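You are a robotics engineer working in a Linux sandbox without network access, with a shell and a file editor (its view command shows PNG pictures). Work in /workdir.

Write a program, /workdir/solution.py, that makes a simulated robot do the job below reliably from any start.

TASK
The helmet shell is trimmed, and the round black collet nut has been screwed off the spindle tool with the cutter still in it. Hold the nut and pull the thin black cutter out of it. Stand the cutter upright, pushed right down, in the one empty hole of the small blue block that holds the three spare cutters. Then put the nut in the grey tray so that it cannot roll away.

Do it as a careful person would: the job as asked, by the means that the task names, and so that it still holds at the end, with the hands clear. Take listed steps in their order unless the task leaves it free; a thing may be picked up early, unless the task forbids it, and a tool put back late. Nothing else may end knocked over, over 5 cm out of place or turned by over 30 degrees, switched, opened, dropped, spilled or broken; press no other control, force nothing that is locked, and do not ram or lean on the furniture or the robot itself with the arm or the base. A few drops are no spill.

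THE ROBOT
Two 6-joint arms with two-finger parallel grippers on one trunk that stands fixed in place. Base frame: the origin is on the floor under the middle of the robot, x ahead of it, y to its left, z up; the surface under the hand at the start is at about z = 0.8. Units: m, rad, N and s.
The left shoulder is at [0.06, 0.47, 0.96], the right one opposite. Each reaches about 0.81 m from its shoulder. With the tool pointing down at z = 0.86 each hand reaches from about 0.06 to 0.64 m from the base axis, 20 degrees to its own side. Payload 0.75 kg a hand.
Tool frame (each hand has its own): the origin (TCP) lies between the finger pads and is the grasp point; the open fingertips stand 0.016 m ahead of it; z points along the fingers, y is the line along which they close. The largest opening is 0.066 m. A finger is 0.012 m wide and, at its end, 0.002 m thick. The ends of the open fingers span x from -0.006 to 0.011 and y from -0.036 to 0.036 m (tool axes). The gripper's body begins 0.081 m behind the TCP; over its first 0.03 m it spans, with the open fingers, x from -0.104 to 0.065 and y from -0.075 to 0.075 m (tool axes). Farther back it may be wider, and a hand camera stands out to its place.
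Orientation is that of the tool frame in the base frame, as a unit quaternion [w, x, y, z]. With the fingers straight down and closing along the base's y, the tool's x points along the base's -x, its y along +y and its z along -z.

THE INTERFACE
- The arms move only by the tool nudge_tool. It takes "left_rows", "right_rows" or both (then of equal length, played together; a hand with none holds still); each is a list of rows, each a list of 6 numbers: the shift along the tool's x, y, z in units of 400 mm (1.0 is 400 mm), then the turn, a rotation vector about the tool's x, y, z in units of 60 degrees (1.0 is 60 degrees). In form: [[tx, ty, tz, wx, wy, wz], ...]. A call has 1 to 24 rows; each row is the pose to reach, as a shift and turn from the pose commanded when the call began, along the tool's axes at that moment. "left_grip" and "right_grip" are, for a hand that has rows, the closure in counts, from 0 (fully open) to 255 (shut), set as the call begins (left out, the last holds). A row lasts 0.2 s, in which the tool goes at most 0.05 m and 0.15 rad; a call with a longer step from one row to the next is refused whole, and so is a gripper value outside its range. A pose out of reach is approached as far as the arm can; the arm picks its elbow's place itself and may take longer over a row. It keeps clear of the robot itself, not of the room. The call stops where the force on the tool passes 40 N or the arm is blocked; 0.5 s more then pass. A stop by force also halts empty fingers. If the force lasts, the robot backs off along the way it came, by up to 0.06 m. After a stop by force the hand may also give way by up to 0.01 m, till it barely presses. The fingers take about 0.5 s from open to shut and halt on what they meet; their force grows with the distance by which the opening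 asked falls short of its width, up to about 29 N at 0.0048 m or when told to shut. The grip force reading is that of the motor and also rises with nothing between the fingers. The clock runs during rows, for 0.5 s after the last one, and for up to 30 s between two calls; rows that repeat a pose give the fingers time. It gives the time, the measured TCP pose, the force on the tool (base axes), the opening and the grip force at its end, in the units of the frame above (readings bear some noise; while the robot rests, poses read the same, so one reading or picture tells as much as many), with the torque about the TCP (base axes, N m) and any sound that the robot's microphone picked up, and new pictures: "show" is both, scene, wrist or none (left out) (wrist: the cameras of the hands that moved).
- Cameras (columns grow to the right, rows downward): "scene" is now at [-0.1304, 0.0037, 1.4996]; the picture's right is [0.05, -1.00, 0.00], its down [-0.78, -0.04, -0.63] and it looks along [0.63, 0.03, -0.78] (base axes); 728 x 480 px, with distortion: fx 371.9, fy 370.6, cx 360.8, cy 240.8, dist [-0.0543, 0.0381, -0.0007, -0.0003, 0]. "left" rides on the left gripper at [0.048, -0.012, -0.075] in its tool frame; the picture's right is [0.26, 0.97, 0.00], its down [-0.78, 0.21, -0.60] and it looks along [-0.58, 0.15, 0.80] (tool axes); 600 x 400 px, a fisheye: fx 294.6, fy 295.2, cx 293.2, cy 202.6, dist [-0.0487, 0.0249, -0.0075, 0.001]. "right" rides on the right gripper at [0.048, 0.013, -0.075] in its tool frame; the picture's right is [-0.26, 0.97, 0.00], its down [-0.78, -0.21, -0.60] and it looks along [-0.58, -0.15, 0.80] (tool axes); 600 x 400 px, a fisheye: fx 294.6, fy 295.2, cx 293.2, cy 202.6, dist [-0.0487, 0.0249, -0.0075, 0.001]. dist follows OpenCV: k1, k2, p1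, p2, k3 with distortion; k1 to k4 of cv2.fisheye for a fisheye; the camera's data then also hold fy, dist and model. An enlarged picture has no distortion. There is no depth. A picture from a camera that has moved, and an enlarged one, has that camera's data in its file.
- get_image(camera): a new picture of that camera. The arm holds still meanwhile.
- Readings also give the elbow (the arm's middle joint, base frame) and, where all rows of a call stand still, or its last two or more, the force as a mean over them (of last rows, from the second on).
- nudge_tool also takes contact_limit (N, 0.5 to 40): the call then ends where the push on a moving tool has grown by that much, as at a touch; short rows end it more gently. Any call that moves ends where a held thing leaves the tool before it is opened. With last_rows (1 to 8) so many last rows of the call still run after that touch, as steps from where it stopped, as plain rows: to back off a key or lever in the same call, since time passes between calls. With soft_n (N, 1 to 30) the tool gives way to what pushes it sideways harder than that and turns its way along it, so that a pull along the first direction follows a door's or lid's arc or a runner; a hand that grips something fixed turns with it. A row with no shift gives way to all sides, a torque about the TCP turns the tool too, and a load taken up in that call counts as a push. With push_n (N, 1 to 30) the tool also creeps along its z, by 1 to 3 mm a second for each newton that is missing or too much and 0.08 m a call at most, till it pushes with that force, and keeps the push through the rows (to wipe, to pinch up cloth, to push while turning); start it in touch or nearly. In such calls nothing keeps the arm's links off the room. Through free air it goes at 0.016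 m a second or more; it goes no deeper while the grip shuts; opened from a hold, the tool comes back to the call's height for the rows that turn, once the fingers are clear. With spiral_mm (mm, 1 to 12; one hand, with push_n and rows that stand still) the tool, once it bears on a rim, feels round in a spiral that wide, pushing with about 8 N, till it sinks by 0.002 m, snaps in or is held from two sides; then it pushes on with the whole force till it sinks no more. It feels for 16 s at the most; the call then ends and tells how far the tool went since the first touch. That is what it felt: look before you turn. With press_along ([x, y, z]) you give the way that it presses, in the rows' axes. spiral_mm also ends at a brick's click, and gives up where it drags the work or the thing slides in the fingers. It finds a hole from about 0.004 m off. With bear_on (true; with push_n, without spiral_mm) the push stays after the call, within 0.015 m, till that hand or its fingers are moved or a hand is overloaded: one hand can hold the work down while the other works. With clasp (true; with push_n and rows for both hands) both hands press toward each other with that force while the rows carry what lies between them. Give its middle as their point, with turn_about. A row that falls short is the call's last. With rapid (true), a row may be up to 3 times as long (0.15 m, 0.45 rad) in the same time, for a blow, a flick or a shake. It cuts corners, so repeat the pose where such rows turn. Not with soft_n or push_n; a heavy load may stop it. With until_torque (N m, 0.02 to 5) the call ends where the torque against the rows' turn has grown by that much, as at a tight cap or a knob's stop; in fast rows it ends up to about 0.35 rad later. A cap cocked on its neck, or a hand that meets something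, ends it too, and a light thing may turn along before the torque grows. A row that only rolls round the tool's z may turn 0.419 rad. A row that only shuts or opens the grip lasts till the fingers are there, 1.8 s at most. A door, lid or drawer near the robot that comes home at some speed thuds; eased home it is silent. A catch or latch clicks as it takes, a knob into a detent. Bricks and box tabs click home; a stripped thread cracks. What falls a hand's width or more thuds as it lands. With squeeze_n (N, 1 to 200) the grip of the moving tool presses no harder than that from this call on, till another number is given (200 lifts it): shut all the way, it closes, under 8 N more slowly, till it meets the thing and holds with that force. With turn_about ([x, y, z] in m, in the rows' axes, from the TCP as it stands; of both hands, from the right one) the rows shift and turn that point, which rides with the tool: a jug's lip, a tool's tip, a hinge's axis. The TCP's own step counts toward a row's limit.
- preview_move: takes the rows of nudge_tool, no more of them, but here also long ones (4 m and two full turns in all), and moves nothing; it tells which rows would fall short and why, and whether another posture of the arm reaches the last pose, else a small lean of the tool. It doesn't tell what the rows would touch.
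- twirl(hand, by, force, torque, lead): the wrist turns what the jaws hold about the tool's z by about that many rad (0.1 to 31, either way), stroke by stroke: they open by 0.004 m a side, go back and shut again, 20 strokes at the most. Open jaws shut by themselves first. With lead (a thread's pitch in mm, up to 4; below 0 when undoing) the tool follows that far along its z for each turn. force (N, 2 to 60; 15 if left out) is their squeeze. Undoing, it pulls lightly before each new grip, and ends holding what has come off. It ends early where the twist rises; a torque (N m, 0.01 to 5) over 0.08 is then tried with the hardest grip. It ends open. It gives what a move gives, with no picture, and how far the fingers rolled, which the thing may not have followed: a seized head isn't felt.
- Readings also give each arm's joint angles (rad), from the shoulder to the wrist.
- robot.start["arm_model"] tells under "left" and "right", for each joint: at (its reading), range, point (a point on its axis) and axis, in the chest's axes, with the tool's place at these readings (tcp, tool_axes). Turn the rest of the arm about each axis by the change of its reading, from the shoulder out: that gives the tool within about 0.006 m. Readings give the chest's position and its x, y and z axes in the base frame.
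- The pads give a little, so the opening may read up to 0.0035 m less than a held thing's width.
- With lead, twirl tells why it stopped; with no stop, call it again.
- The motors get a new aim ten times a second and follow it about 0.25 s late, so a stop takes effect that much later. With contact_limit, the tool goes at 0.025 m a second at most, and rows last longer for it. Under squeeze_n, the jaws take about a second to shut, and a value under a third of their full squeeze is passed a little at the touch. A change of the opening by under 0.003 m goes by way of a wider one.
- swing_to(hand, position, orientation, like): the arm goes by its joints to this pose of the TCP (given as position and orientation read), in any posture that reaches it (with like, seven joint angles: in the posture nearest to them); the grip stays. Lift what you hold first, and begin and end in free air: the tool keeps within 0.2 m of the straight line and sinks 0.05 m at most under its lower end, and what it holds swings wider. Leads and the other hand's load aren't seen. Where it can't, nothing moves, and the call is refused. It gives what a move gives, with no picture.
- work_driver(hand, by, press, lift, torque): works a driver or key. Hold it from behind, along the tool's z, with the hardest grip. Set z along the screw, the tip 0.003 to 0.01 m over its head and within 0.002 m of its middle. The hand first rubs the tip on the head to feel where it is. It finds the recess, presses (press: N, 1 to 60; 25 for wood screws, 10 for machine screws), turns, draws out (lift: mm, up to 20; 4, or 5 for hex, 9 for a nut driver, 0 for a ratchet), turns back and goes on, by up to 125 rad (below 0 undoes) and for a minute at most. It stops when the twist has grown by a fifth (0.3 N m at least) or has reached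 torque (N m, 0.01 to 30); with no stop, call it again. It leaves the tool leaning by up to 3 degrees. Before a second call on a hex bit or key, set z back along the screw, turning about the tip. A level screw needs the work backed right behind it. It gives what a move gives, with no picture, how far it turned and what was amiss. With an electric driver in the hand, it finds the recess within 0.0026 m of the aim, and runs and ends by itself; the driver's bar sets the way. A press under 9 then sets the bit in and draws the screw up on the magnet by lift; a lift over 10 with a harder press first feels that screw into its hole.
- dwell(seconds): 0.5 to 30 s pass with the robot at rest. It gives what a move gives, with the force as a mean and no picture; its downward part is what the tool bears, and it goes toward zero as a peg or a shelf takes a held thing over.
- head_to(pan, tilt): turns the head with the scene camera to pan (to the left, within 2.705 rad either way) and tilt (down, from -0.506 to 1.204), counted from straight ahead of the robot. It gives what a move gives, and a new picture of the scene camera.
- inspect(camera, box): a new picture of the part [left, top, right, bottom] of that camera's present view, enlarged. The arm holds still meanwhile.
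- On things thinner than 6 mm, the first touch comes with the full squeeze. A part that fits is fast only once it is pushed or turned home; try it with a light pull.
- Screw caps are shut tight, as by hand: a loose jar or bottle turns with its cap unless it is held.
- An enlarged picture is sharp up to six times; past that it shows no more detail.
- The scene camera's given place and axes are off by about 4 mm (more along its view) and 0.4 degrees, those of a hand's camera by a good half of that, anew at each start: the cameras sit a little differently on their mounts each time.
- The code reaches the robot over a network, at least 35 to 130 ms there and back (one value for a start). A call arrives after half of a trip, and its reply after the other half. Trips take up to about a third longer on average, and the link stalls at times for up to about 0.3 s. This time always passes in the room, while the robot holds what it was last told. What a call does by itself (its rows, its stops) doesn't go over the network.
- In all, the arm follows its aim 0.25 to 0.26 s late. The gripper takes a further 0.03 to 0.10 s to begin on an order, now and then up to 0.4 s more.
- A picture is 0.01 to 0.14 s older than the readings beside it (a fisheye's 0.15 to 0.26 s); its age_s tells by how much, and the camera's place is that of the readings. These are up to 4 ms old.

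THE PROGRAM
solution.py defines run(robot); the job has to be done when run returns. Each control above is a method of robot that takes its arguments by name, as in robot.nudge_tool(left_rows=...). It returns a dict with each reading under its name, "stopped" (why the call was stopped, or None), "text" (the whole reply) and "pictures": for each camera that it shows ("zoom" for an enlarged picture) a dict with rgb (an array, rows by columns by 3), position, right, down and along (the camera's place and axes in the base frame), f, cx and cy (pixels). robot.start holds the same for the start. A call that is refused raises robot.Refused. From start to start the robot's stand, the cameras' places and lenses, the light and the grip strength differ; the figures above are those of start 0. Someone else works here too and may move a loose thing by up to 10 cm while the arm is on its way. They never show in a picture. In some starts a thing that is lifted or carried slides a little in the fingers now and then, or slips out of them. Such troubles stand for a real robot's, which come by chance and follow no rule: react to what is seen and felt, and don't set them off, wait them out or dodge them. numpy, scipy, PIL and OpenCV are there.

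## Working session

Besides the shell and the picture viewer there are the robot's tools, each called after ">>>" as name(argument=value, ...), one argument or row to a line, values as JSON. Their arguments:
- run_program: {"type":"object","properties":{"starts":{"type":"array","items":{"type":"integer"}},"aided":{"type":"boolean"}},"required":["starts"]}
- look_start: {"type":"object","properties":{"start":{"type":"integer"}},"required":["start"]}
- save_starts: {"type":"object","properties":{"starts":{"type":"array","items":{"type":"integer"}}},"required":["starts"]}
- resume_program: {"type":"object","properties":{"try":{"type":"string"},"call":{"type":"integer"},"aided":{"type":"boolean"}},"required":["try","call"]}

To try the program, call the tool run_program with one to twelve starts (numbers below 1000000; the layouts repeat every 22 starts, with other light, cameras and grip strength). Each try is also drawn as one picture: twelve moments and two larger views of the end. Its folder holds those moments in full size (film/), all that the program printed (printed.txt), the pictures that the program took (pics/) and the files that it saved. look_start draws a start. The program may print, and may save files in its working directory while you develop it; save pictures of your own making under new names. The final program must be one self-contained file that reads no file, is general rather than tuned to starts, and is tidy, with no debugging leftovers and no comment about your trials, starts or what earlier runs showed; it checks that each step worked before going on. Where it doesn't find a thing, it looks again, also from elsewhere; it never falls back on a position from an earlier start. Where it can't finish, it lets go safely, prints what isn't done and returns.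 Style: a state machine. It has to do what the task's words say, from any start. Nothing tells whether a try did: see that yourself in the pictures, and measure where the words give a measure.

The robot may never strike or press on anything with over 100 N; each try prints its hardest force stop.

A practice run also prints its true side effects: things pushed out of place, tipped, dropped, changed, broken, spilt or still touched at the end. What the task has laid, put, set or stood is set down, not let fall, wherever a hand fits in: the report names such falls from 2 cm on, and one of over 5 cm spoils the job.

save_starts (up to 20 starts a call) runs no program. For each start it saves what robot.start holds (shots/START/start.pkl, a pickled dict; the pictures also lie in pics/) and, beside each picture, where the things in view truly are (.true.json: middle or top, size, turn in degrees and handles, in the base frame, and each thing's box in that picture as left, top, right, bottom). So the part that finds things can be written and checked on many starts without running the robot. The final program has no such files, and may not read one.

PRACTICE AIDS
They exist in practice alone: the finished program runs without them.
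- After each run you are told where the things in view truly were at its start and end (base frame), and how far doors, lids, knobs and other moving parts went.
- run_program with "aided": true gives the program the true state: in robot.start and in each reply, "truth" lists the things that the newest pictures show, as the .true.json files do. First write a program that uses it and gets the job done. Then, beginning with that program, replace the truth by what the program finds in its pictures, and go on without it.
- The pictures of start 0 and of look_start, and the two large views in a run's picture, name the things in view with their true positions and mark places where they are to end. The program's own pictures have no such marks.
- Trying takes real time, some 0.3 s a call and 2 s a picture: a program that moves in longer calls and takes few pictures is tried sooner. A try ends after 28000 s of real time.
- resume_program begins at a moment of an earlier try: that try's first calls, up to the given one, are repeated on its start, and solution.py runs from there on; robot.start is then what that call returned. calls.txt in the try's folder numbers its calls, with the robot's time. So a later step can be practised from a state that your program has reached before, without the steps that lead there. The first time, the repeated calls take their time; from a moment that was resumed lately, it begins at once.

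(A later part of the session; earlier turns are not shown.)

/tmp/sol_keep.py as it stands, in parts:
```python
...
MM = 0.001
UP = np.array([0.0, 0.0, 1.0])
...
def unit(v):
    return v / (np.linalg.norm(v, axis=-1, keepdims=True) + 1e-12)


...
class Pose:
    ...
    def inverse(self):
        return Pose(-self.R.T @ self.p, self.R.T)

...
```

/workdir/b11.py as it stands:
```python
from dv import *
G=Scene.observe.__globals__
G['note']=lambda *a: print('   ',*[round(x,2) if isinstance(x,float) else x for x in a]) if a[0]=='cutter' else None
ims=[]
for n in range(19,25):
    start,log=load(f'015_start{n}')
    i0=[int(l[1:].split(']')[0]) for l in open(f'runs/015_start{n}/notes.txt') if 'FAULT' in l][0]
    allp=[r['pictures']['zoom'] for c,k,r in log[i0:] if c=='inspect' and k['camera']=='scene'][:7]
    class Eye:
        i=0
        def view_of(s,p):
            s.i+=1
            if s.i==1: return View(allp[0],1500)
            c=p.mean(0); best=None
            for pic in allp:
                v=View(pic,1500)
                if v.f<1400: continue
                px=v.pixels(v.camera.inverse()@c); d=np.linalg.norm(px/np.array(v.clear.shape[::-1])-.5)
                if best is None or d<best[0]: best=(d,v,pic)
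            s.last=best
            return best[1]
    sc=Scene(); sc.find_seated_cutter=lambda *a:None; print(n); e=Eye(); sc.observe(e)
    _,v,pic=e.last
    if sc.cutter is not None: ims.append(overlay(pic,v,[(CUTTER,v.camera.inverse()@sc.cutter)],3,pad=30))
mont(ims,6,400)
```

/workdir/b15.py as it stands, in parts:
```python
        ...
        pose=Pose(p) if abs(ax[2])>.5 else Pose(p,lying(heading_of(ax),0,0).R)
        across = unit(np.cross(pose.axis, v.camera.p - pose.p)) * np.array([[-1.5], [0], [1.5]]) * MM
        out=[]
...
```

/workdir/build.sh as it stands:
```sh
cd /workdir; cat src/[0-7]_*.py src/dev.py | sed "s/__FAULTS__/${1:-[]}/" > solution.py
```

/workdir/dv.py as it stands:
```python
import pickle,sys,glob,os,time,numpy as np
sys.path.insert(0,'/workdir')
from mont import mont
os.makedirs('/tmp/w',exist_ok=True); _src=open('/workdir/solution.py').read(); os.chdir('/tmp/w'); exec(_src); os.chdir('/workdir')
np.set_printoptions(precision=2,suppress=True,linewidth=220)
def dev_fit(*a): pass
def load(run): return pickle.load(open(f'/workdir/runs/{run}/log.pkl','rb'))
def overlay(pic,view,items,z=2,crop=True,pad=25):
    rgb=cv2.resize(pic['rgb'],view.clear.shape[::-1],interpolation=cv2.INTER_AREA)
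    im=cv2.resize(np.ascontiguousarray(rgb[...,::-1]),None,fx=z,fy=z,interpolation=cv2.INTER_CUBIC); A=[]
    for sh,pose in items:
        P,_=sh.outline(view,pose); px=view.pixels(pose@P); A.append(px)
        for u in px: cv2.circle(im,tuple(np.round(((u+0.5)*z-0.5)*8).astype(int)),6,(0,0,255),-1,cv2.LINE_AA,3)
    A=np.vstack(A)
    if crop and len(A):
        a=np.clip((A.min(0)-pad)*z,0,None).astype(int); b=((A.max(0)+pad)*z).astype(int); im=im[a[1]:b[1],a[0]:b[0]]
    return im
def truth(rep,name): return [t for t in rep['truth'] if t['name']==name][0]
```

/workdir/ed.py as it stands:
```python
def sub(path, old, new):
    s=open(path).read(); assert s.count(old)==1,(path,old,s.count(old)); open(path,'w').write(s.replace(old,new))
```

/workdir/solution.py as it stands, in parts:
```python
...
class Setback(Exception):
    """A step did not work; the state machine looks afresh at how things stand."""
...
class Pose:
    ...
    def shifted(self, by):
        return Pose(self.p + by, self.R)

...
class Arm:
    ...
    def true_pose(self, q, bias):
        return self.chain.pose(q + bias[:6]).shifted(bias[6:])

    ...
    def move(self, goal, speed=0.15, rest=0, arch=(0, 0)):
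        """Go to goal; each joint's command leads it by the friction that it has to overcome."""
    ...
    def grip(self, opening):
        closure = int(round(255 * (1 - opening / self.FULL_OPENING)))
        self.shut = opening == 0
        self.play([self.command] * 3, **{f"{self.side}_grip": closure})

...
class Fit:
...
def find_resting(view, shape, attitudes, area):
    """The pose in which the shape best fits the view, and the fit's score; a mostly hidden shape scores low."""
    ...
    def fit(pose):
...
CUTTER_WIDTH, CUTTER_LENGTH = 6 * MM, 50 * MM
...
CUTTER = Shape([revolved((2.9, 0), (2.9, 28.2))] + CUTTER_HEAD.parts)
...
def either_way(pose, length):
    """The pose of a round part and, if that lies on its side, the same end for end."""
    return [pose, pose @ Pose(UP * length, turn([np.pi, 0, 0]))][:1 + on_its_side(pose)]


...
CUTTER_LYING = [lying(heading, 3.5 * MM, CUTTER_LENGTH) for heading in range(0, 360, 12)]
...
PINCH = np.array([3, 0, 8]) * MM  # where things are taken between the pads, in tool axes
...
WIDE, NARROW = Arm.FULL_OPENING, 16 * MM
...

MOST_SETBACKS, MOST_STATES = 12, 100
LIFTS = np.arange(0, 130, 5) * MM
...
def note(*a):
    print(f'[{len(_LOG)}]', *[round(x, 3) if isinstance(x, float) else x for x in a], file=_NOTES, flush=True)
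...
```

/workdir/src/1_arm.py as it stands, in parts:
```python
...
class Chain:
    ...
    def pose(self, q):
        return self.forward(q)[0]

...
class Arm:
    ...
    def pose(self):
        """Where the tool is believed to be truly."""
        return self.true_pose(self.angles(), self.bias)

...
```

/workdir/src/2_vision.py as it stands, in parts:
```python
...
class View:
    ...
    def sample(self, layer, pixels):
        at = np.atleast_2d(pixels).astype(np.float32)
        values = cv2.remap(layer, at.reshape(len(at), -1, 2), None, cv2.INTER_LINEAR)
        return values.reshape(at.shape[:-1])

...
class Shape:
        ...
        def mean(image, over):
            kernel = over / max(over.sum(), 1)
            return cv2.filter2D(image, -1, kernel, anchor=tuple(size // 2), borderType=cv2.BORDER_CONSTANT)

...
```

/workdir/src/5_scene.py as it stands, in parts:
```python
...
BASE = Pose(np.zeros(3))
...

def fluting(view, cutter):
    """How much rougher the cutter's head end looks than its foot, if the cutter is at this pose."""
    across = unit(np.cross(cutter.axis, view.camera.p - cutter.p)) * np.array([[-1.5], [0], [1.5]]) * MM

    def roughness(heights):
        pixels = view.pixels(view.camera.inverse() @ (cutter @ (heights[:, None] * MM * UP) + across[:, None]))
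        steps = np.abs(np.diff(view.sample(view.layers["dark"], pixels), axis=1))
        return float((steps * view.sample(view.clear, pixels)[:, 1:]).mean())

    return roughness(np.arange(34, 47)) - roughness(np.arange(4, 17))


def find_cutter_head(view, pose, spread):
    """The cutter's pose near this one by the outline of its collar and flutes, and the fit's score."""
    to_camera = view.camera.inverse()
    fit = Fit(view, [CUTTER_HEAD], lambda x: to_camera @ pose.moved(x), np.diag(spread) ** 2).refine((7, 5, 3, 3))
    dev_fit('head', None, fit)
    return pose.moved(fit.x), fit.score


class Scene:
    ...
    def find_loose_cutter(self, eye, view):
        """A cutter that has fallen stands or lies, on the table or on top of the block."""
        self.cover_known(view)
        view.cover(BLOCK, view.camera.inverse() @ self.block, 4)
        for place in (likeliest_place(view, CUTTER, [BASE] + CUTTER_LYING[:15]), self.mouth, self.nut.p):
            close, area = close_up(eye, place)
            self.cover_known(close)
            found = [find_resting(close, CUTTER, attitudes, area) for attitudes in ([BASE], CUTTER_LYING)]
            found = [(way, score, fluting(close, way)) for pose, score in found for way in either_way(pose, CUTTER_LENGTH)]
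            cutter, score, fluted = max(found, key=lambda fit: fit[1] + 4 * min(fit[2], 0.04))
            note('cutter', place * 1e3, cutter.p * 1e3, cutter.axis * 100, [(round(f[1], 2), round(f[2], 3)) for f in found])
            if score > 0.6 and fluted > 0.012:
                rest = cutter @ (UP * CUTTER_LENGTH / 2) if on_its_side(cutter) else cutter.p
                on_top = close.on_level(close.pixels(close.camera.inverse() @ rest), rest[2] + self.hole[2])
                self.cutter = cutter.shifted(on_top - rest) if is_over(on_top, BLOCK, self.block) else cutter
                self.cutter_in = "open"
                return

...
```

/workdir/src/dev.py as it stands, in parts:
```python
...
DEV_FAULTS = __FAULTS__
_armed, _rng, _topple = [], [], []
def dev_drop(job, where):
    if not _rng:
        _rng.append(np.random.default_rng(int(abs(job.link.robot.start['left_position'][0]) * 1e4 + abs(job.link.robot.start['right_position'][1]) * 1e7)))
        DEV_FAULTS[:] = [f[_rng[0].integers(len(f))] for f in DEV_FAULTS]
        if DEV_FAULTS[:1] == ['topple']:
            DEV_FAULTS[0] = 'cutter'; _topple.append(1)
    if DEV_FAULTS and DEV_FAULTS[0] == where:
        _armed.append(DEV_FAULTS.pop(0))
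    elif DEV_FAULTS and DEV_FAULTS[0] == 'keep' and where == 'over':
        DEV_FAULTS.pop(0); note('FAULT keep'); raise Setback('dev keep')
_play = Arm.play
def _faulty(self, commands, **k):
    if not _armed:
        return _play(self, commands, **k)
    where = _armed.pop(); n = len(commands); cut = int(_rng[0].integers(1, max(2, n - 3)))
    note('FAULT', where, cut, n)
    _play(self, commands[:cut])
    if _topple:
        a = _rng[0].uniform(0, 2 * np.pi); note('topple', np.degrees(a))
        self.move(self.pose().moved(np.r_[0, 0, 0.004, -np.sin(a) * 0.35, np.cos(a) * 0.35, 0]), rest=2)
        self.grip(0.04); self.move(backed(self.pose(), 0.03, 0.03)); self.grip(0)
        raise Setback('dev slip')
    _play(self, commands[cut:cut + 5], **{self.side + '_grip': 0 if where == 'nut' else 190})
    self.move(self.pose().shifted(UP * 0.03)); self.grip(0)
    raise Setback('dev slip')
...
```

```bash
cd /workdir && python3 - <<'E'
s=open('src/5_scene.py').read()
a=s.index('def fluting'); b=s.index('def find_cutter_head')
s=s[:a]+'''def fluting(view, cutter):
    """How much rougher the cutter's head end looks than its foot, if the cutter is at this pose."""
    across = np.outer(np.arange(-4, 5) * MM, unit(np.cross(cutter.axis, view.camera.p - cutter.p)))

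    def roughness(lowest):
        line = cutter @ np.outer(lowest + np.arange(9) * 1.5 * MM, UP)
        pixels = view.pixels(view.camera.inverse() @ (line + across[:, None]))
        bumps = np.abs(np.diff(view.sample(view.layers["dark"], pixels), 2, axis=1))
        return float((bumps * view.sample(view.clear, pixels)[:, 1:-1]).mean(axis=1).max())

    return roughness(34 * MM) - roughness(4 * MM)


'''+s[b:]
open('src/5_scene.py','w').write(s)
s=open('b15.py').read()
s=s[:s.index('        across =')]+"        print(run,m[1],np.round(ax,1),round(fluting(v,pose),3))\n"
open('b15.py','w').write(s)
E
sh build.sh; python3 b15.py
```

```text
017_start25 69 [ 1. -0.  0.] 0.054
017_start26 74 [ 1.  -0.1  0. ] 0.06
017_start26 107 [-0.6 -0.8  0. ] 0.111
017_start27 92 [-1.   0.2  0. ] 0.071
017_start27 127 [-0.1 -1.   0. ] -0.164
017_start28 74 [0. 0. 1.] 0.006
017_start28 75 [-0.  1.  0.] 0.001
017_start28 79 [0. 0. 1.] 0.001
017_start28 99 [-0.1  1.   0. ] -0.088
017_start29 75 [-0.9 -0.5  0. ] 0.165
017_start29 107 [ 0. -1.  0.] -0.195
017_start29 142 [-0.3 -0.9  0. ] 0.144
017_start29 173 [0. 1. 0.] 0.216
017_start30 74 [0. 1. 0.] 0.098
016_start19 77 [0. 0. 1.] 0.043
016_start20 89 [0. 0. 1.] 0.043
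016_start21 99 [ 1. -0.  0.] 0.002
016_start21 100 [0. 0. 1.] 0.018
016_start22 74 [0. 0. 1.] 0.053
016_start23 73 [0. 0. 1.] 0.119
016_start24 73 [0. 0. 1.] 0.232
```

```bash
cd /workdir && python3 - <<'E'
from ed import sub
p='src/5_scene.py'
s=open(p).read()
a=s.index('            found = [find_resting(close, CUTTER'); b=s.index('                rest = cutter @')
s=s[:a]+'''            found = [find_resting(close, CUTTER, attitudes, area) for attitudes in ([BASE], CUTTER_LYING)]
            found = [(way, score) for pose, score in found for way in either_way(pose, CUTTER_LENGTH)]
            cutter, score = max(((pose, score * (fluting(close, pose) > 0.012)) for pose, score in found),
                                key=lambda fit: fit[1])
            note('cutter', place * 1e3, cutter.p * 1e3, cutter.axis * 100, [(round(f[1], 2), round(fluting(close, f[0]), 3)) for f in found])
            if score > 0.6:
'''+s[b:]
open(p,'w').write(s)
E
sh build.sh "[['topple'],['keep']]"; python3 b11.py | cut -c1-170; sed -i 's/^MOST_SETBACKS, MOST_STATES = 12/MOST_SETBACKS, MOST_STATES = 7/' solution.py
```

```text
19
    cutter [384.32 181.9  827.9 ] [389.41 182.94 800.  ] [  0.   0. 100.] [(0.94, 0.06), (0.79, 0.053), (0.79, -0.053)]
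20
    cutter [381.88 175.57 827.9 ] [389.6  178.05 800.  ] [  0.   0. 100.] [(0.89, 0.026), (0.67, -0.046), (0.67, 0.046)]
21
    cutter [492.56 -50.69 803.5 ] [505.31 -74.67 803.5 ] [-32.04  94.73  -0.  ] [(0.28, -0.001), (0.09, -0.131), (0.09, 0.131)]
    cutter [437.4  174.25 830.  ] [400.05 175.07 800.  ] [  0.   0. 100.] [(0.83, 0.014), (0.67, 0.002), (0.67, -0.002)]
22
    cutter [374.66 115.84 827.9 ] [385.79 118.58 800.  ] [  0.   0. 100.] [(0.86, 0.041), (0.72, 0.022), (0.72, -0.022)]
23
    cutter [301.14  30.76 827.9 ] [318.74  32.01 800.  ] [  0.   0. 100.] [(0.84, 0.144), (0.44, 0.092), (0.44, -0.092)]
24
    cutter [361.42 170.95 827.9 ] [362.15 170.7  800.  ] [  0.   0. 100.] [(1.0, 0.215), (0.77, 0.291), (0.77, -0.291)]
```

>>> run_program(
  starts=[25,26,27,28,29,30],
)

```text
start 25: the program ran to its end; ended at 406 s after 259 calls; force stops 0; side effects: none; picture: runs/018_start25/film.png
truly, at the start (base frame, m): collet nut middle [0.47, 0.0, 0.812], turned -90.0 degrees; black router burr middle [0.47, 0.0, 0.839], turned -90.0 degrees; fourth burr stand hole top [0.45, 0.125, 0.808], turned -90.0 degrees; scrap tray middle [0.45, -0.19, 0.822], turned -90.0 degrees; thick router burr middle [0.45, 0.155, 0.833], turned -90.0 degrees; slim router burr middle [0.45, 0.185, 0.833], turned -90.0 degrees; medium router burr middle [0.45, 0.215, 0.833], turned -90.0 degrees; burr stand middle [0.45, 0.17, 0.815], turned -90.0 degrees; toggle clamp lever middle [0.629, -0.297, 0.917], turned to -0.0 degrees (shut 0.0, open 62.0); spindle tool middle [0.69, 0.141, 0.867], turned 0.0 degrees; toggle clamp arm middle [0.768, -0.297, 0.916], turned to 0.0 degrees (shut -1.0, open 100.0)
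truly, at the end (base frame, m): collet nut middle [0.453, -0.178, 0.816], turned -84.0 degrees; black router burr middle [0.448, 0.124, 0.833], turned -70.0 degrees; fourth burr stand hole top [0.449, 0.125, 0.808], turned -91.0 degrees; scrap tray middle [0.45, -0.188, 0.822], turned -90.0 degrees; medium router burr middle [0.45, 0.215, 0.833], turned -91.0 degrees; slim router burr middle [0.449, 0.185, 0.833], turned -91.0 degrees; thick router burr middle [0.449, 0.155, 0.833], turned -91.0 degrees; burr stand middle [0.449, 0.17, 0.815], turned -91.0 degrees; toggle clamp lever middle [0.629, -0.297, 0.917], turned to -0.0 degrees (shut 0.0, open 62.0)
truly, parts that move: toggle clamp lever turns from 0 (shut) to 62 (open) degrees: -0 at the start, -0 to -0 on the way, -0 at the end; toggle clamp arm turns from -1 (shut) to 100 (open) degrees: 0 at the start, 0 to 0 on the way, 0 at the end
Setback in fetch_nut: the nut has slipped out.
Setback in stand_cutter: dev slip.
Setback in stand_cutter: dev keep.
Setback in stow_nut: the right arm was stopped: stopped in row 8 (right hand): the held thing left the tool; the commanded pose is now the measured one.
Done: the cutter stands in the block and the nut stands in the tray.

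start 26: the program ran to its end; ended at 301 s after 186 calls; force stops 0; side effects: none; picture: runs/018_start26/film.png
truly, at the start (base frame, m): collet nut middle [0.47, -0.05, 0.812], turned -90.0 degrees; black router burr middle [0.47, -0.05, 0.839], turned -90.0 degrees; fourth burr stand hole top [0.45, 0.075, 0.808], turned -90.0 degrees; scrap tray middle [0.45, -0.24, 0.822], turned -90.0 degrees; thick router burr middle [0.45, 0.105, 0.833], turned -90.0 degrees; slim router burr middle [0.45, 0.135, 0.833], turned -90.0 degrees; medium router burr middle [0.45, 0.165, 0.833], turned -90.0 degrees; burr stand middle [0.45, 0.12, 0.815], turned -90.0 degrees; toggle clamp lever middle [0.629, -0.347, 0.917], turned to -0.0 degrees (shut 0.0, open 62.0)
truly, at the end (base frame, m): collet nut middle [0.451, -0.229, 0.816], turned -106.0 degrees; black router burr middle [0.448, 0.072, 0.833], turned -143.0 degrees; fourth burr stand hole top [0.449, 0.073, 0.808], turned -90.0 degrees; scrap tray middle [0.451, -0.238, 0.822], turned -90.0 degrees; medium router burr middle [0.45, 0.164, 0.833], turned -90.0 degrees; slim router burr middle [0.45, 0.133, 0.833], turned -90.0 degrees; toggle clamp lever middle [0.629, -0.347, 0.917], turned to -0.0 degrees (shut 0.0, open 62.0); thick router burr middle [0.45, 0.103, 0.833], turned -90.0 degrees; burr stand middle [0.45, 0.118, 0.815], turned -90.0 degrees
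truly, parts that move: toggle clamp lever turns from 0 (shut) to 62 (open) degrees: -0 at the start, -0 to -0 on the way, -0 at the end; toggle clamp arm turns from -1 (shut) to 100 (open) degrees: 0 at the start, 0 to 0 on the way, 0 at the end
Setback in stand_cutter: dev slip.
Setback in stand_cutter: dev keep.
Done: the cutter stands in the block and the nut stands in the tray.

start 27: the program ran to its end; ended at 325 s after 198 calls; force stops 0; side effects: none; picture: runs/018_start27/film.png
truly, at the start (base frame, m): collet nut middle [0.47, 0.05, 0.812], turned -90.0 degrees; black router burr middle [0.47, 0.05, 0.839], turned -90.0 degrees; fourth burr stand hole top [0.45, 0.175, 0.808], turned -90.0 degrees; scrap tray middle [0.45, -0.14, 0.822], turned -90.0 degrees; thick router burr middle [0.45, 0.205, 0.833], turned -90.0 degrees; slim router burr middle [0.45, 0.235, 0.833], turned -90.0 degrees; medium router burr middle [0.45, 0.265, 0.833], turned -90.0 degrees; burr stand middle [0.45, 0.22, 0.815], turned -90.0 degrees; spindle tool middle [0.69, 0.191, 0.867], turned 0.0 degrees; toggle clamp lever middle [0.629, -0.247, 0.917], turned to -0.0 degrees (shut 0.0, open 62.0)
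truly, at the end (base frame, m): collet nut middle [0.445, -0.14, 0.816], turned 176.0 degrees; black router burr middle [0.448, 0.174, 0.833], turned 108.0 degrees; fourth burr stand hole top [0.449, 0.175, 0.808], turned -90.0 degrees; scrap tray middle [0.45, -0.14, 0.822], turned -90.0 degrees; medium router burr middle [0.45, 0.265, 0.833], turned -90.0 degrees; slim router burr middle [0.45, 0.235, 0.833], turned -90.0 degrees; thick router burr middle [0.45, 0.205, 0.833], turned -90.0 degrees; burr stand middle [0.45, 0.22, 0.815], turned -90.0 degrees; toggle clamp lever middle [0.629, -0.247, 0.917], turned to -0.0 degrees (shut 0.0, open 62.0)
truly, parts that move: toggle clamp lever turns from 0 (shut) to 62 (open) degrees: -0 at the start, -0 to -0 on the way, -0 at the end; toggle clamp arm turns from -1 (shut) to 100 (open) degrees: 0 at the start, 0 to 0 on the way, 0 at the end
Setback in stand_cutter: dev slip.
Setback in clear_nut: the nut is not where it was seen.
Setback in stand_cutter: dev keep.
Done: the cutter stands in the block and the nut stands in the tray.

start 28: the program ran to its end; ended at 282 s after 176 calls; force stops 0; side effects: none; picture: runs/018_start28/film.png
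truly, at the start (base frame, m): collet nut middle [0.47, 0.0, 0.812], turned -90.0 degrees; black router burr middle [0.47, 0.0, 0.839], turned -90.0 degrees; fourth burr stand hole top [0.45, 0.125, 0.808], turned -90.0 degrees; scrap tray middle [0.45, -0.19, 0.822], turned -90.0 degrees; thick router burr middle [0.45, 0.155, 0.833], turned -90.0 degrees; slim router burr middle [0.45, 0.185, 0.833], turned -90.0 degrees; medium router burr middle [0.45, 0.215, 0.833], turned -90.0 degrees; burr stand middle [0.45, 0.17, 0.815], turned -90.0 degrees; toggle clamp lever middle [0.629, -0.297, 0.917], turned to -0.0 degrees (shut 0.0, open 62.0); spindle tool middle [0.69, 0.141, 0.867], turned 0.0 degrees; toggle clamp arm middle [0.768, -0.297, 0.916], turned to 0.0 degrees (shut -1.0, open 100.0)
truly, at the end (base frame, m): collet nut middle [0.451, -0.187, 0.816], turned -109.0 degrees; black router burr middle [0.45, 0.124, 0.833], turned -69.0 degrees; fourth burr stand hole top [0.45, 0.124, 0.808], turned -90.0 degrees; scrap tray middle [0.453, -0.187, 0.822], turned -90.0 degrees; medium router burr middle [0.45, 0.214, 0.833], turned -90.0 degrees; slim router burr middle [0.45, 0.184, 0.833], turned -90.0 degrees; thick router burr middle [0.45, 0.154, 0.833], turned -90.0 degrees; burr stand middle [0.45, 0.169, 0.815], turned -90.0 degrees; toggle clamp lever middle [0.629, -0.297, 0.917], turned to -0.0 degrees (shut 0.0, open 62.0)
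truly, parts that move: toggle clamp lever turns from 0 (shut) to 62 (open) degrees: -0 at the start, -0 to -0 on the way, -0 at the end; toggle clamp arm turns from -1 (shut) to 100 (open) degrees: 0 at the start, 0 to 0 on the way, 0 at the end
Setback in stand_cutter: dev slip.
Setback in stand_cutter: dev keep.
Done: the cutter stands in the block and the nut stands in the tray.

start 29: the program ran to its end; ended at 354 s after 215 calls; force stops 0; side effects: none; picture: runs/018_start29/film.png
truly, at the start (base frame, m): collet nut middle [0.47, -0.05, 0.812], turned -90.0 degrees; black router burr middle [0.47, -0.05, 0.839], turned -90.0 degrees; fourth burr stand hole top [0.45, 0.075, 0.808], turned -90.0 degrees; scrap tray middle [0.45, -0.24, 0.822], turned -90.0 degrees; thick router burr middle [0.45, 0.105, 0.833], turned -90.0 degrees; slim router burr middle [0.45, 0.135, 0.833], turned -90.0 degrees; medium router burr middle [0.45, 0.165, 0.833], turned -90.0 degrees; burr stand middle [0.45, 0.12, 0.815], turned -90.0 degrees; toggle clamp lever middle [0.629, -0.347, 0.917], turned to -0.0 degrees (shut 0.0, open 62.0)
truly, at the end (base frame, m): collet nut middle [0.45, -0.233, 0.816], turned -149.0 degrees; black router burr middle [0.448, 0.075, 0.833], turned -72.0 degrees; fourth burr stand hole top [0.449, 0.075, 0.808], turned -90.0 degrees; scrap tray middle [0.45, -0.24, 0.822], turned -90.0 degrees; medium router burr middle [0.45, 0.165, 0.833], turned -90.0 degrees; slim router burr middle [0.45, 0.135, 0.833], turned -90.0 degrees; toggle clamp lever middle [0.629, -0.347, 0.917], turned to -0.0 degrees (shut 0.0, open 62.0); thick router burr middle [0.45, 0.105, 0.833], turned -90.0 degrees; burr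 stand middle [0.45, 0.12, 0.815], turned -90.0 degrees
truly, parts that move: toggle clamp lever turns from 0 (shut) to 62 (open) degrees: -0 at the start, -0 to -0 on the way, -0 at the end; toggle clamp arm turns from -1 (shut) to 100 (open) degrees: 0 at the start, 0 to 0 on the way, 0 at the end
Setback in stand_cutter: dev slip.
Setback in stand_cutter: dev keep.
Done: the cutter stands in the block and the nut stands in the tray.

start 30: the program ran to its end; ended at 250 s after 156 calls; force stops 0; side effects: none; picture: runs/018_start30/film.png
truly, at the start (base frame, m): collet nut middle [0.47, 0.05, 0.812], turned -90.0 degrees; black router burr middle [0.47, 0.05, 0.839], turned -90.0 degrees; fourth burr stand hole top [0.45, 0.175, 0.808], turned -90.0 degrees; scrap tray middle [0.45, -0.14, 0.822], turned -90.0 degrees; thick router burr middle [0.45, 0.205, 0.833], turned -90.0 degrees; slim router burr middle [0.45, 0.235, 0.833], turned -90.0 degrees; medium router burr middle [0.45, 0.265, 0.833], turned -90.0 degrees; burr stand middle [0.45, 0.22, 0.815], turned -90.0 degrees; toggle clamp lever middle [0.629, -0.247, 0.917], turned to -0.0 degrees (shut 0.0, open 62.0); spindle tool middle [0.69, 0.191, 0.867], turned 0.0 degrees
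truly, at the end (base frame, m): collet nut middle [0.448, -0.136, 0.816], turned -177.0 degrees; black router burr middle [0.447, 0.176, 0.833], turned 177.0 degrees; fourth burr stand hole top [0.447, 0.176, 0.808], turned -91.0 degrees; scrap tray middle [0.45, -0.139, 0.822], turned -90.0 degrees; medium router burr middle [0.449, 0.266, 0.833], turned -91.0 degrees; slim router burr middle [0.449, 0.236, 0.833], turned -91.0 degrees; thick router burr middle [0.448, 0.206, 0.833], turned -91.0 degrees; burr stand middle [0.448, 0.221, 0.815], turned -91.0 degrees; toggle clamp lever middle [0.629, -0.247, 0.917], turned to -0.0 degrees (shut 0.0, open 62.0)
truly, parts that move: toggle clamp lever turns from 0 (shut) to 62 (open) degrees: -0 at the start, -0 to -0 on the way, -0 at the end; toggle clamp arm turns from -1 (shut) to 100 (open) degrees: 0 at the start, 0 to 0 on the way, 0 at the end
Setback in stand_cutter: dev slip.
Setback in stand_cutter: dev keep.
Done: the cutter stands in the block and the nut stands in the tray.
```

```bash
cd /workdir && sed -i 's/fluting(close, pose) > 0.012/fluting(close, pose) > 0.009/' src/5_scene.py; for n in 25 26 27 28 29 30; do echo "-- $n"; grep -E "\] (foot|lowered|held|seated)" runs/018_start$n/notes.txt | cut -c1-80 | tr '\n' ' '; echo; sed -n '/== stow_nut/,$p' runs/018_start$n/notes.txt | grep -E "tray|nut \[|down|STOP|carry" | cut -c1-110; done; grep -h starts runs/018_start*/notes.txt | awk '{gsub(/[\[\],]/,""); a=$3;b=$4;c=$5; if (b<a-0.1||b<c-0.1) print}'
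```

```text
-- 25
[180] held 0.841 [36.9  0.5 35.5] [-85.4  -0.5 -52.1] [188] held 0.926 [36.8  0.5 35.5] [-85.1  -0.5 -52.6] [196] foot [-0.3  1.6  2.4] [205] lowered [ -0.7   0.4 -22.7] [210] seated 1.0 [ 0.3 -0.2 -1.4] [  0.6  -0.3 100. ] 
[223] carry [25. 60. 65. 65. 65. 65. 65. 65. 65. 60. 20. 20. 20.]
[225] STOPPED stopped in row 8 (right hand): the held thing left the tool; the commanded pose is now the measu
[230] tray 0.859 [ 447.4 -196.2  800. ] 90.839
[231] nut [320.4 -70.8 800. ] [  0.   0. 100.] [(0.91, 0.99), (0.64, 0.58)]
[241] carry [25. 60. 65. 65. 65. 65. 65. 65. 65. 60. 25. 20. 20.]
[245] tray 0.634 [ 444.4 -193.5  800. ] 90.98
[251] down [ 0.3  5.1 -0.4]
[257] tray 0.859 [ 447.1 -193.7  800. ] 90.966
[258] nut [ 453.5 -186.9  800. ] [  0.   0. 100.] [(0.87, 1.0), (0.73, 0.66)]
-- 26
[123] held -0.226 [35.8  0.3 36.3] [-86.7  -0.5 -49.8] [131] held -0.256 [35.8  0.3 36.6] [-87.2  -0.6 -49. ] [137] foot [-0.2  0.9  1. ] [145] lowered [  0.2  -1.9 -21.8] [150] seated 0.981 [ 0. -1. -1.] [ -1.   -0.5 100. ] 
[166] carry [25. 25. 25. 25. 40. 60. 65. 65. 65. 65. 50. 20. 20.]
[171] tray 0.805 [ 445.2 -237.9  800. ] 89.703
[178] down [ 2.2  2.9 -3.8]
[184] tray 0.945 [ 449.5 -238.5  800. ] 89.511
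[185] nut [ 453.2 -233.2  800. ] [  0.   0. 100.] [(0.8, 1.0), (0.72, 0.5)]
-- 27
[139] held 0.122 [37.3  0.1 37.8] [-85.   -0.  -52.7] [147] held 0.078 [38.3  0.1 38.3] [-84.3  -0.1 -53.8] [153] foot [-1.2  0.5  0.9] [161] lowered [  0.1   0.2 -22.4] [166] seated 1.0 [ 0.4 -0.9 -1.3] [  0.6  -0.7 100. ] 
[180] carry [25. 25. 25. 55. 65. 65. 65. 65. 65. 60. 60. 25. 25.]
[185] tray 0.796 [ 451.4 -130.8  800. ] 89.812
[190] down [2.5 1.2 2.8]
[196] tray 0.775 [ 452.2 -129.6  800. ] 90.385
[197] nut [ 451.6 -131.1  800. ] [  0.   0. 100.] [(0.87, 1.0), (0.82, 0.64)]
-- 28
[117] held -0.288 [37.8  1.  35.4] [-85.8  -1.8 -51.4] [125] held -0.184 [38.   1.  33.6] [-88.   -1.7 -47.5] [132] foot [-0.1 -1.2  3.3] [141] lowered [  1.   -1.3 -20.6] [146] seated 0.981 [ 0.3 -0.8 -0.8] [  0.9  -0.7 100. ] 
[159] carry [25. 25. 55. 65. 65. 65. 65. 60. 60. 60. 55. 20. 20.]
[163] tray 0.706 [ 451.6 -194.8  800. ] 90.684
[168] down [2.2 2.7 0.7]
[174] tray 0.875 [ 456.  -192.5  800. ] 89.803
[175] nut [ 457.5 -195.3  800. ] [  0.   0. 100.] [(0.91, 1.0), (0.77, 0.67)]
-- 29
[158] held 0.546 [36.9  0.5 35.2] [-86.9  -0.8 -49.5] [166] held 0.475 [39.5  0.4 36.7] [-85.2  -0.9 -52.4] [173] foot [-0.1 -0.4  1.7] [181] lowered [ -1.    0.5 -23. ] [186] seated 1.0 [ 0.4  0.1 -1.6] [  1.  -0. 100.] 
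[199] carry [25. 25. 40. 65. 65. 65. 65. 65. 60. 60. 55. 25. 20.]
[203] tray 0.817 [ 448.6 -239.2  800. ] 89.949
[207] down [3.1 0.2 2. ]
[213] tray 0.729 [ 449.2 -239.6  800. ] 90.14
[214] nut [ 454.8 -238.5  800. ] [  0.   0. 100.] [(0.92, 0.99), (0.81, 0.46)]
-- 30
[93] held -0.332 [37.2  0.  36.5] [-86.8   0.  -49.6] [101] held -0.323 [37.2  0.1 35.8] [-87.4  -0.  -48.7] [108] foot [0.4 1.2 3.8] [117] lowered [  0.1   1.2 -22.8] [122] seated 1.0 [ 0.2  0.4 -1.2] [  0.1  -0.2 100. ] 
[138] carry [25. 25. 25. 25. 40. 60. 65. 65. 65. 65. 55. 20. 20.]
[143] tray 0.665 [ 450.8 -141.5  800. ] 88.329
[148] down [0.8 2.6 2.4]
[154] tray 0.824 [ 452.9 -139.3  800. ] 89.943
[155] nut [ 453.5 -138.5  800. ] [  0.   0. 100.] [(0.78, 0.99), (0.7, 0.49)]
```

```bash
cd /workdir && python3 - <<'E'
from ed import sub
sub('src/dev.py','''    if DEV_FAULTS and DEV_FAULTS[0] == where:
''','''    if DEV_FAULTS and DEV_FAULTS[0] == 'rim' and where == 'nut' and job.cutter_seated:
        DEV_FAULTS.pop(0); _rim.append(job)
    elif DEV_FAULTS and DEV_FAULTS[0] == where:
''')
sub('src/dev.py','_armed, _rng, _topple = [], [], []','_armed, _rng, _topple, _rim = [], [], [], []')
sub('src/dev.py','''def _faulty(self, commands, **k):
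''','''def _faulty(self, commands, **k):
    if _rim:
        tray = _rim[0].scene.tray; off = _rng[0].uniform(-0.018, 0.018)
        for i, q in enumerate(commands):
            p = tray.inverse() @ (self.true_pose(q, self.bias) @ PINCH)
            if abs(p[0]) < 0.0985 + off and abs(p[1]) < 0.0735 + off:
                _rim.pop(); note('FAULT rim', i, p * 1e3)
                _play(self, commands[:i + 1]); self.grip(WIDE); self.move(self.pose().shifted(UP * 0.04)); self.grip(0)
                raise Setback('dev slip')
''')
E
sh build.sh "[['rim']]"; sed -i 's/^MOST_SETBACKS, MOST_STATES = 12/MOST_SETBACKS, MOST_STATES = 5/' solution.py
```

```text
(no output)
```

>>> run_program(
  starts=[31,32,33,34,35,36],
)

```text
start 31: the program ran to its end; ended at 320 s after 218 calls; force stops 0; side effects: collet nut was let fall 4 cm into its place; picture: runs/019_start31/film.png
truly, at the start (base frame, m): collet nut middle [0.47, 0.0, 0.812], turned -90.0 degrees; black router burr middle [0.47, 0.0, 0.839], turned -90.0 degrees; fourth burr stand hole top [0.45, 0.125, 0.808], turned -90.0 degrees; scrap tray middle [0.45, -0.19, 0.822], turned -90.0 degrees; thick router burr middle [0.45, 0.155, 0.833], turned -90.0 degrees; slim router burr middle [0.45, 0.185, 0.833], turned -90.0 degrees; medium router burr middle [0.45, 0.215, 0.833], turned -90.0 degrees; burr stand middle [0.45, 0.17, 0.815], turned -90.0 degrees; toggle clamp lever middle [0.629, -0.297, 0.917], turned to -0.0 degrees (shut 0.0, open 62.0); spindle tool middle [0.69, 0.141, 0.867], turned 0.0 degrees
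truly, at the end (base frame, m): collet nut middle [0.41, -0.17, 0.816], turned -174.0 degrees; black router burr middle [0.452, 0.124, 0.833], turned -15.0 degrees; fourth burr stand hole top [0.452, 0.123, 0.808], turned -90.0 degrees; scrap tray middle [0.449, -0.189, 0.822], turned -90.0 degrees; medium router burr middle [0.451, 0.213, 0.833], turned -90.0 degrees; slim router burr middle [0.451, 0.183, 0.833], turned -90.0 degrees; thick router burr middle [0.452, 0.153, 0.833], turned -90.0 degrees; burr stand middle [0.451, 0.168, 0.815], turned -90.0 degrees; toggle clamp lever middle [0.629, -0.297, 0.917], turned to -0.0 degrees (shut 0.0, open 62.0)
truly, parts that move: toggle clamp lever turns from 0 (shut) to 62 (open) degrees: -0 at the start, -0 to -0 on the way, -0 at the end; toggle clamp arm turns from -1 (shut) to 100 (open) degrees: 0 at the start, 0 to 0 on the way, 0 at the end
Setback in stow_nut: the nut is not where it was seen.
Setback in stow_nut: dev slip.
Setback in survey: not seen: the nut and the cutter.
Setback in survey: not seen: the nut and the cutter.
Setback in survey: not seen: the nut and the cutter.
Setback in survey: not seen: the nut and the cutter.
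Not done: the nut is not in the tray.

start 32: the program ran to its end; ended at 319 s after 244 calls; force stops 0; side effects: none; picture: runs/019_start32/film.png
truly, at the start (base frame, m): collet nut middle [0.47, -0.05, 0.812], turned -90.0 degrees; black router burr middle [0.47, -0.05, 0.839], turned -90.0 degrees; fourth burr stand hole top [0.45, 0.075, 0.808], turned -90.0 degrees; scrap tray middle [0.45, -0.24, 0.822], turned -90.0 degrees; thick router burr middle [0.45, 0.105, 0.833], turned -90.0 degrees; slim router burr middle [0.45, 0.135, 0.833], turned -90.0 degrees; medium router burr middle [0.45, 0.165, 0.833], turned -90.0 degrees; burr stand middle [0.45, 0.12, 0.815], turned -90.0 degrees; toggle clamp lever middle [0.629, -0.347, 0.917], turned to -0.0 degrees (shut 0.0, open 62.0); spindle tool middle [0.69, 0.091, 0.867], turned 0.0 degrees; toggle clamp arm middle [0.768, -0.347, 0.916], turned to 0.0 degrees (shut -1.0, open 100.0)
truly, at the end (base frame, m): collet nut middle [0.497, 0.005, 0.82], turned 99.0 degrees; black router burr middle [0.45, 0.076, 0.833], turned -27.0 degrees; fourth burr stand hole top [0.451, 0.075, 0.808], turned -90.0 degrees; scrap tray middle [0.45, -0.242, 0.822], turned -90.0 degrees; medium router burr middle [0.45, 0.165, 0.833], turned -90.0 degrees; slim router burr middle [0.45, 0.135, 0.833], turned -90.0 degrees; thick router burr middle [0.451, 0.105, 0.833], turned -90.0 degrees; burr stand middle [0.45, 0.12, 0.815], turned -90.0 degrees; toggle clamp lever middle [0.629, -0.347, 0.917], turned to -0.0 degrees (shut 0.0, open 62.0)
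truly, parts that move: toggle clamp lever turns from 0 (shut) to 62 (open) degrees: -0 at the start, -0 to -0 on the way, -0 at the end; toggle clamp arm turns from -1 (shut) to 100 (open) degrees: 0 at the start, 0 to 0 on the way, 0 at the end
Setback in stow_nut: dev slip.
Setback in survey: not seen: the cutter.
Setback in survey: not seen: the cutter.
Setback in survey: not seen: the cutter.
Setback in survey: not seen: the cutter.
Setback in survey: not seen: the cutter.
Not done: the nut is not in the tray.

start 33: the program ran to its end; ended at 311 s after 226 calls; force stops 0; side effects: collet nut was let fall 5 cm into its place; picture: runs/019_start33/film.png
truly, at the start (base frame, m): collet nut middle [0.47, 0.05, 0.812], turned -90.0 degrees; black router burr middle [0.47, 0.05, 0.839], turned -90.0 degrees; fourth burr stand hole top [0.45, 0.175, 0.808], turned -90.0 degrees; scrap tray middle [0.45, -0.14, 0.822], turned -90.0 degrees; thick router burr middle [0.45, 0.205, 0.833], turned -90.0 degrees; slim router burr middle [0.45, 0.235, 0.833], turned -90.0 degrees; burr stand middle [0.45, 0.22, 0.815], turned -90.0 degrees; medium router burr middle [0.45, 0.265, 0.833], turned -90.0 degrees; spindle tool middle [0.69, 0.191, 0.867], turned 0.0 degrees; toggle clamp lever middle [0.629, -0.247, 0.917], turned to -0.0 degrees (shut 0.0, open 62.0)
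truly, at the end (base frame, m): collet nut middle [0.43, 0.054, 0.82], turned 50.0 degrees; black router burr middle [0.449, 0.175, 0.833], turned -66.0 degrees; fourth burr stand hole top [0.448, 0.176, 0.808], turned -91.0 degrees; scrap tray middle [0.45, -0.14, 0.822], turned -90.0 degrees; medium router burr middle [0.45, 0.266, 0.833], turned -91.0 degrees; slim router burr middle [0.449, 0.236, 0.833], turned -91.0 degrees; thick router burr middle [0.449, 0.206, 0.833], turned -91.0 degrees; burr stand middle [0.449, 0.221, 0.815], turned -91.0 degrees; toggle clamp lever middle [0.629, -0.247, 0.917], turned to -0.0 degrees (shut 0.0, open 62.0)
truly, parts that move: toggle clamp lever turns from 0 (shut) to 62 (open) degrees: -0 at the start, -0 to -0 on the way, -0 at the end; toggle clamp arm turns from -1 (shut) to 100 (open) degrees: 0 at the start, 0 to 0 on the way, 0 at the end
Setback in stow_nut: dev slip.
Setback in survey: not seen: the nut and the cutter.
Setback in survey: not seen: the nut and the cutter.
Setback in survey: not seen: the nut and the cutter.
Setback in survey: not seen: the nut and the cutter.
Setback in survey: not seen: the nut and the cutter.
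Not done: the nut is not in the tray.

start 34: the program ran to its end; ended at 306 s after 210 calls; force stops 0; side effects: collet nut was let fall 4 cm into its place; picture: runs/019_start34/film.png
truly, at the start (base frame, m): collet nut middle [0.47, 0.0, 0.812], turned -90.0 degrees; black router burr middle [0.47, 0.0, 0.839], turned -90.0 degrees; fourth burr stand hole top [0.45, 0.125, 0.808], turned -90.0 degrees; scrap tray middle [0.45, -0.19, 0.822], turned -90.0 degrees; thick router burr middle [0.45, 0.155, 0.833], turned -90.0 degrees; slim router burr middle [0.45, 0.185, 0.833], turned -90.0 degrees; medium router burr middle [0.45, 0.215, 0.833], turned -90.0 degrees; burr stand middle [0.45, 0.17, 0.815], turned -90.0 degrees; toggle clamp lever middle [0.629, -0.297, 0.917], turned to -0.0 degrees (shut 0.0, open 62.0)
truly, at the end (base frame, m): collet nut middle [0.452, -0.195, 0.816], turned 138.0 degrees; black router burr middle [0.45, 0.125, 0.833], turned -5.0 degrees; fourth burr stand hole top [0.45, 0.125, 0.808], turned -90.0 degrees; scrap tray middle [0.451, -0.192, 0.822], turned -90.0 degrees; medium router burr middle [0.45, 0.215, 0.833], turned -90.0 degrees; slim router burr middle [0.45, 0.185, 0.833], turned -90.0 degrees; thick router burr middle [0.45, 0.155, 0.833], turned -90.0 degrees; burr stand middle [0.45, 0.17, 0.815], turned -90.0 degrees; toggle clamp lever middle [0.629, -0.297, 0.917], turned to -0.0 degrees (shut 0.0, open 62.0)
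truly, parts that move: toggle clamp lever turns from 0 (shut) to 62 (open) degrees: -0 at the start, -0 to -0 on the way, -0 at the end; toggle clamp arm turns from -1 (shut) to 100 (open) degrees: 0 at the start, 0 to 0 on the way, 0 at the end
Setback in stow_nut: the nut is not where it was seen.
Setback in stow_nut: dev slip.
Setback in survey: not seen: the cutter.
Setback in survey: not seen: the cutter.
Setback in stow_nut: the nut is not where it was seen.
Setback in stow_nut: the nut is not where it was seen.
Not done: the nut is not in the tray.

start 35: the program ran to its end; ended at 211 s after 135 calls; force stops 0; side effects: none; picture: runs/019_start35/film.png
truly, at the start (base frame, m): collet nut middle [0.47, -0.05, 0.812], turned -90.0 degrees; black router burr middle [0.47, -0.05, 0.839], turned -90.0 degrees; fourth burr stand hole top [0.45, 0.075, 0.808], turned -90.0 degrees; scrap tray middle [0.45, -0.24, 0.822], turned -90.0 degrees; thick router burr middle [0.45, 0.105, 0.833], turned -90.0 degrees; slim router burr middle [0.45, 0.135, 0.833], turned -90.0 degrees; medium router burr middle [0.45, 0.165, 0.833], turned -90.0 degrees; burr stand middle [0.45, 0.12, 0.815], turned -90.0 degrees; toggle clamp lever middle [0.629, -0.347, 0.917], turned to -0.0 degrees (shut 0.0, open 62.0)
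truly, at the end (base frame, m): collet nut middle [0.454, -0.245, 0.816], turned -161.0 degrees; black router burr middle [0.451, 0.075, 0.833], turned -9.0 degrees; fourth burr stand hole top [0.45, 0.075, 0.808], turned -90.0 degrees; scrap tray middle [0.455, -0.244, 0.822], turned -90.0 degrees; medium router burr middle [0.45, 0.165, 0.833], turned -90.0 degrees; slim router burr middle [0.45, 0.135, 0.833], turned -90.0 degrees; thick router burr middle [0.45, 0.105, 0.833], turned -90.0 degrees; burr stand middle [0.45, 0.12, 0.815], turned -90.0 degrees; toggle clamp lever middle [0.629, -0.347, 0.917], turned to -0.0 degrees (shut 0.0, open 62.0)
truly, parts that move: toggle clamp lever turns from 0 (shut) to 62 (open) degrees: -0 at the start, -0 to -0 on the way, -0 at the end; toggle clamp arm turns from -1 (shut) to 100 (open) degrees: 0 at the start, 0 to 0 on the way, 0 at the end
Setback in stow_nut: dev slip.
Done: the cutter stands in the block and the nut stands in the tray.

start 36: the program ran to its end; ended at 293 s after 175 calls; force stops 0; side effects: collet nut was dropped, not set down; collet nut was let fall 6 cm into its place; picture: runs/019_start36/film.png
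truly, at the start (base frame, m): collet nut middle [0.47, 0.05, 0.812], turned -90.0 degrees; black router burr middle [0.47, 0.05, 0.839], turned -90.0 degrees; fourth burr stand hole top [0.45, 0.175, 0.808], turned -90.0 degrees; scrap tray middle [0.45, -0.14, 0.822], turned -90.0 degrees; thick router burr middle [0.45, 0.205, 0.833], turned -90.0 degrees; slim router burr middle [0.45, 0.235, 0.833], turned -90.0 degrees; medium router burr middle [0.45, 0.265, 0.833], turned -90.0 degrees; burr stand middle [0.45, 0.22, 0.815], turned -90.0 degrees; toggle clamp lever middle [0.629, -0.247, 0.917], turned to -0.0 degrees (shut 0.0, open 62.0); spindle tool middle [0.69, 0.191, 0.867], turned 0.0 degrees
truly, at the end (base frame, m): collet nut middle [0.396, 0.02, 0.812], turned 141.0 degrees; black router burr middle [0.451, 0.174, 0.833], turned -68.0 degrees; fourth burr stand hole top [0.45, 0.175, 0.808], turned -90.0 degrees; scrap tray middle [0.451, -0.147, 0.822], turned -88.0 degrees; medium router burr middle [0.45, 0.265, 0.833], turned -90.0 degrees; slim router burr middle [0.45, 0.235, 0.833], turned -90.0 degrees; thick router burr middle [0.45, 0.205, 0.833], turned -90.0 degrees; burr stand middle [0.45, 0.22, 0.815], turned -90.0 degrees; toggle clamp lever middle [0.629, -0.247, 0.917], turned to -0.0 degrees (shut 0.0, open 62.0)
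truly, parts that move: toggle clamp lever turns from 0 (shut) to 62 (open) degrees: -0 at the start, -0 to -0 on the way, -0 at the end; toggle clamp arm turns from -1 (shut) to 100 (open) degrees: 0 at the start, 0 to 0 on the way, 0 at the end
Setback in stow_nut: dev slip.
Setback in stow_nut: the nut is not where it was seen.
Setback in stow_nut: the nut is not where it was seen.
Setback in stow_nut: the nut is not where it was seen.
Setback in stow_nut: the nut is not where it was seen.
Setback in stow_nut: the nut is not where it was seen.
Not done: the nut is not in the tray.
```

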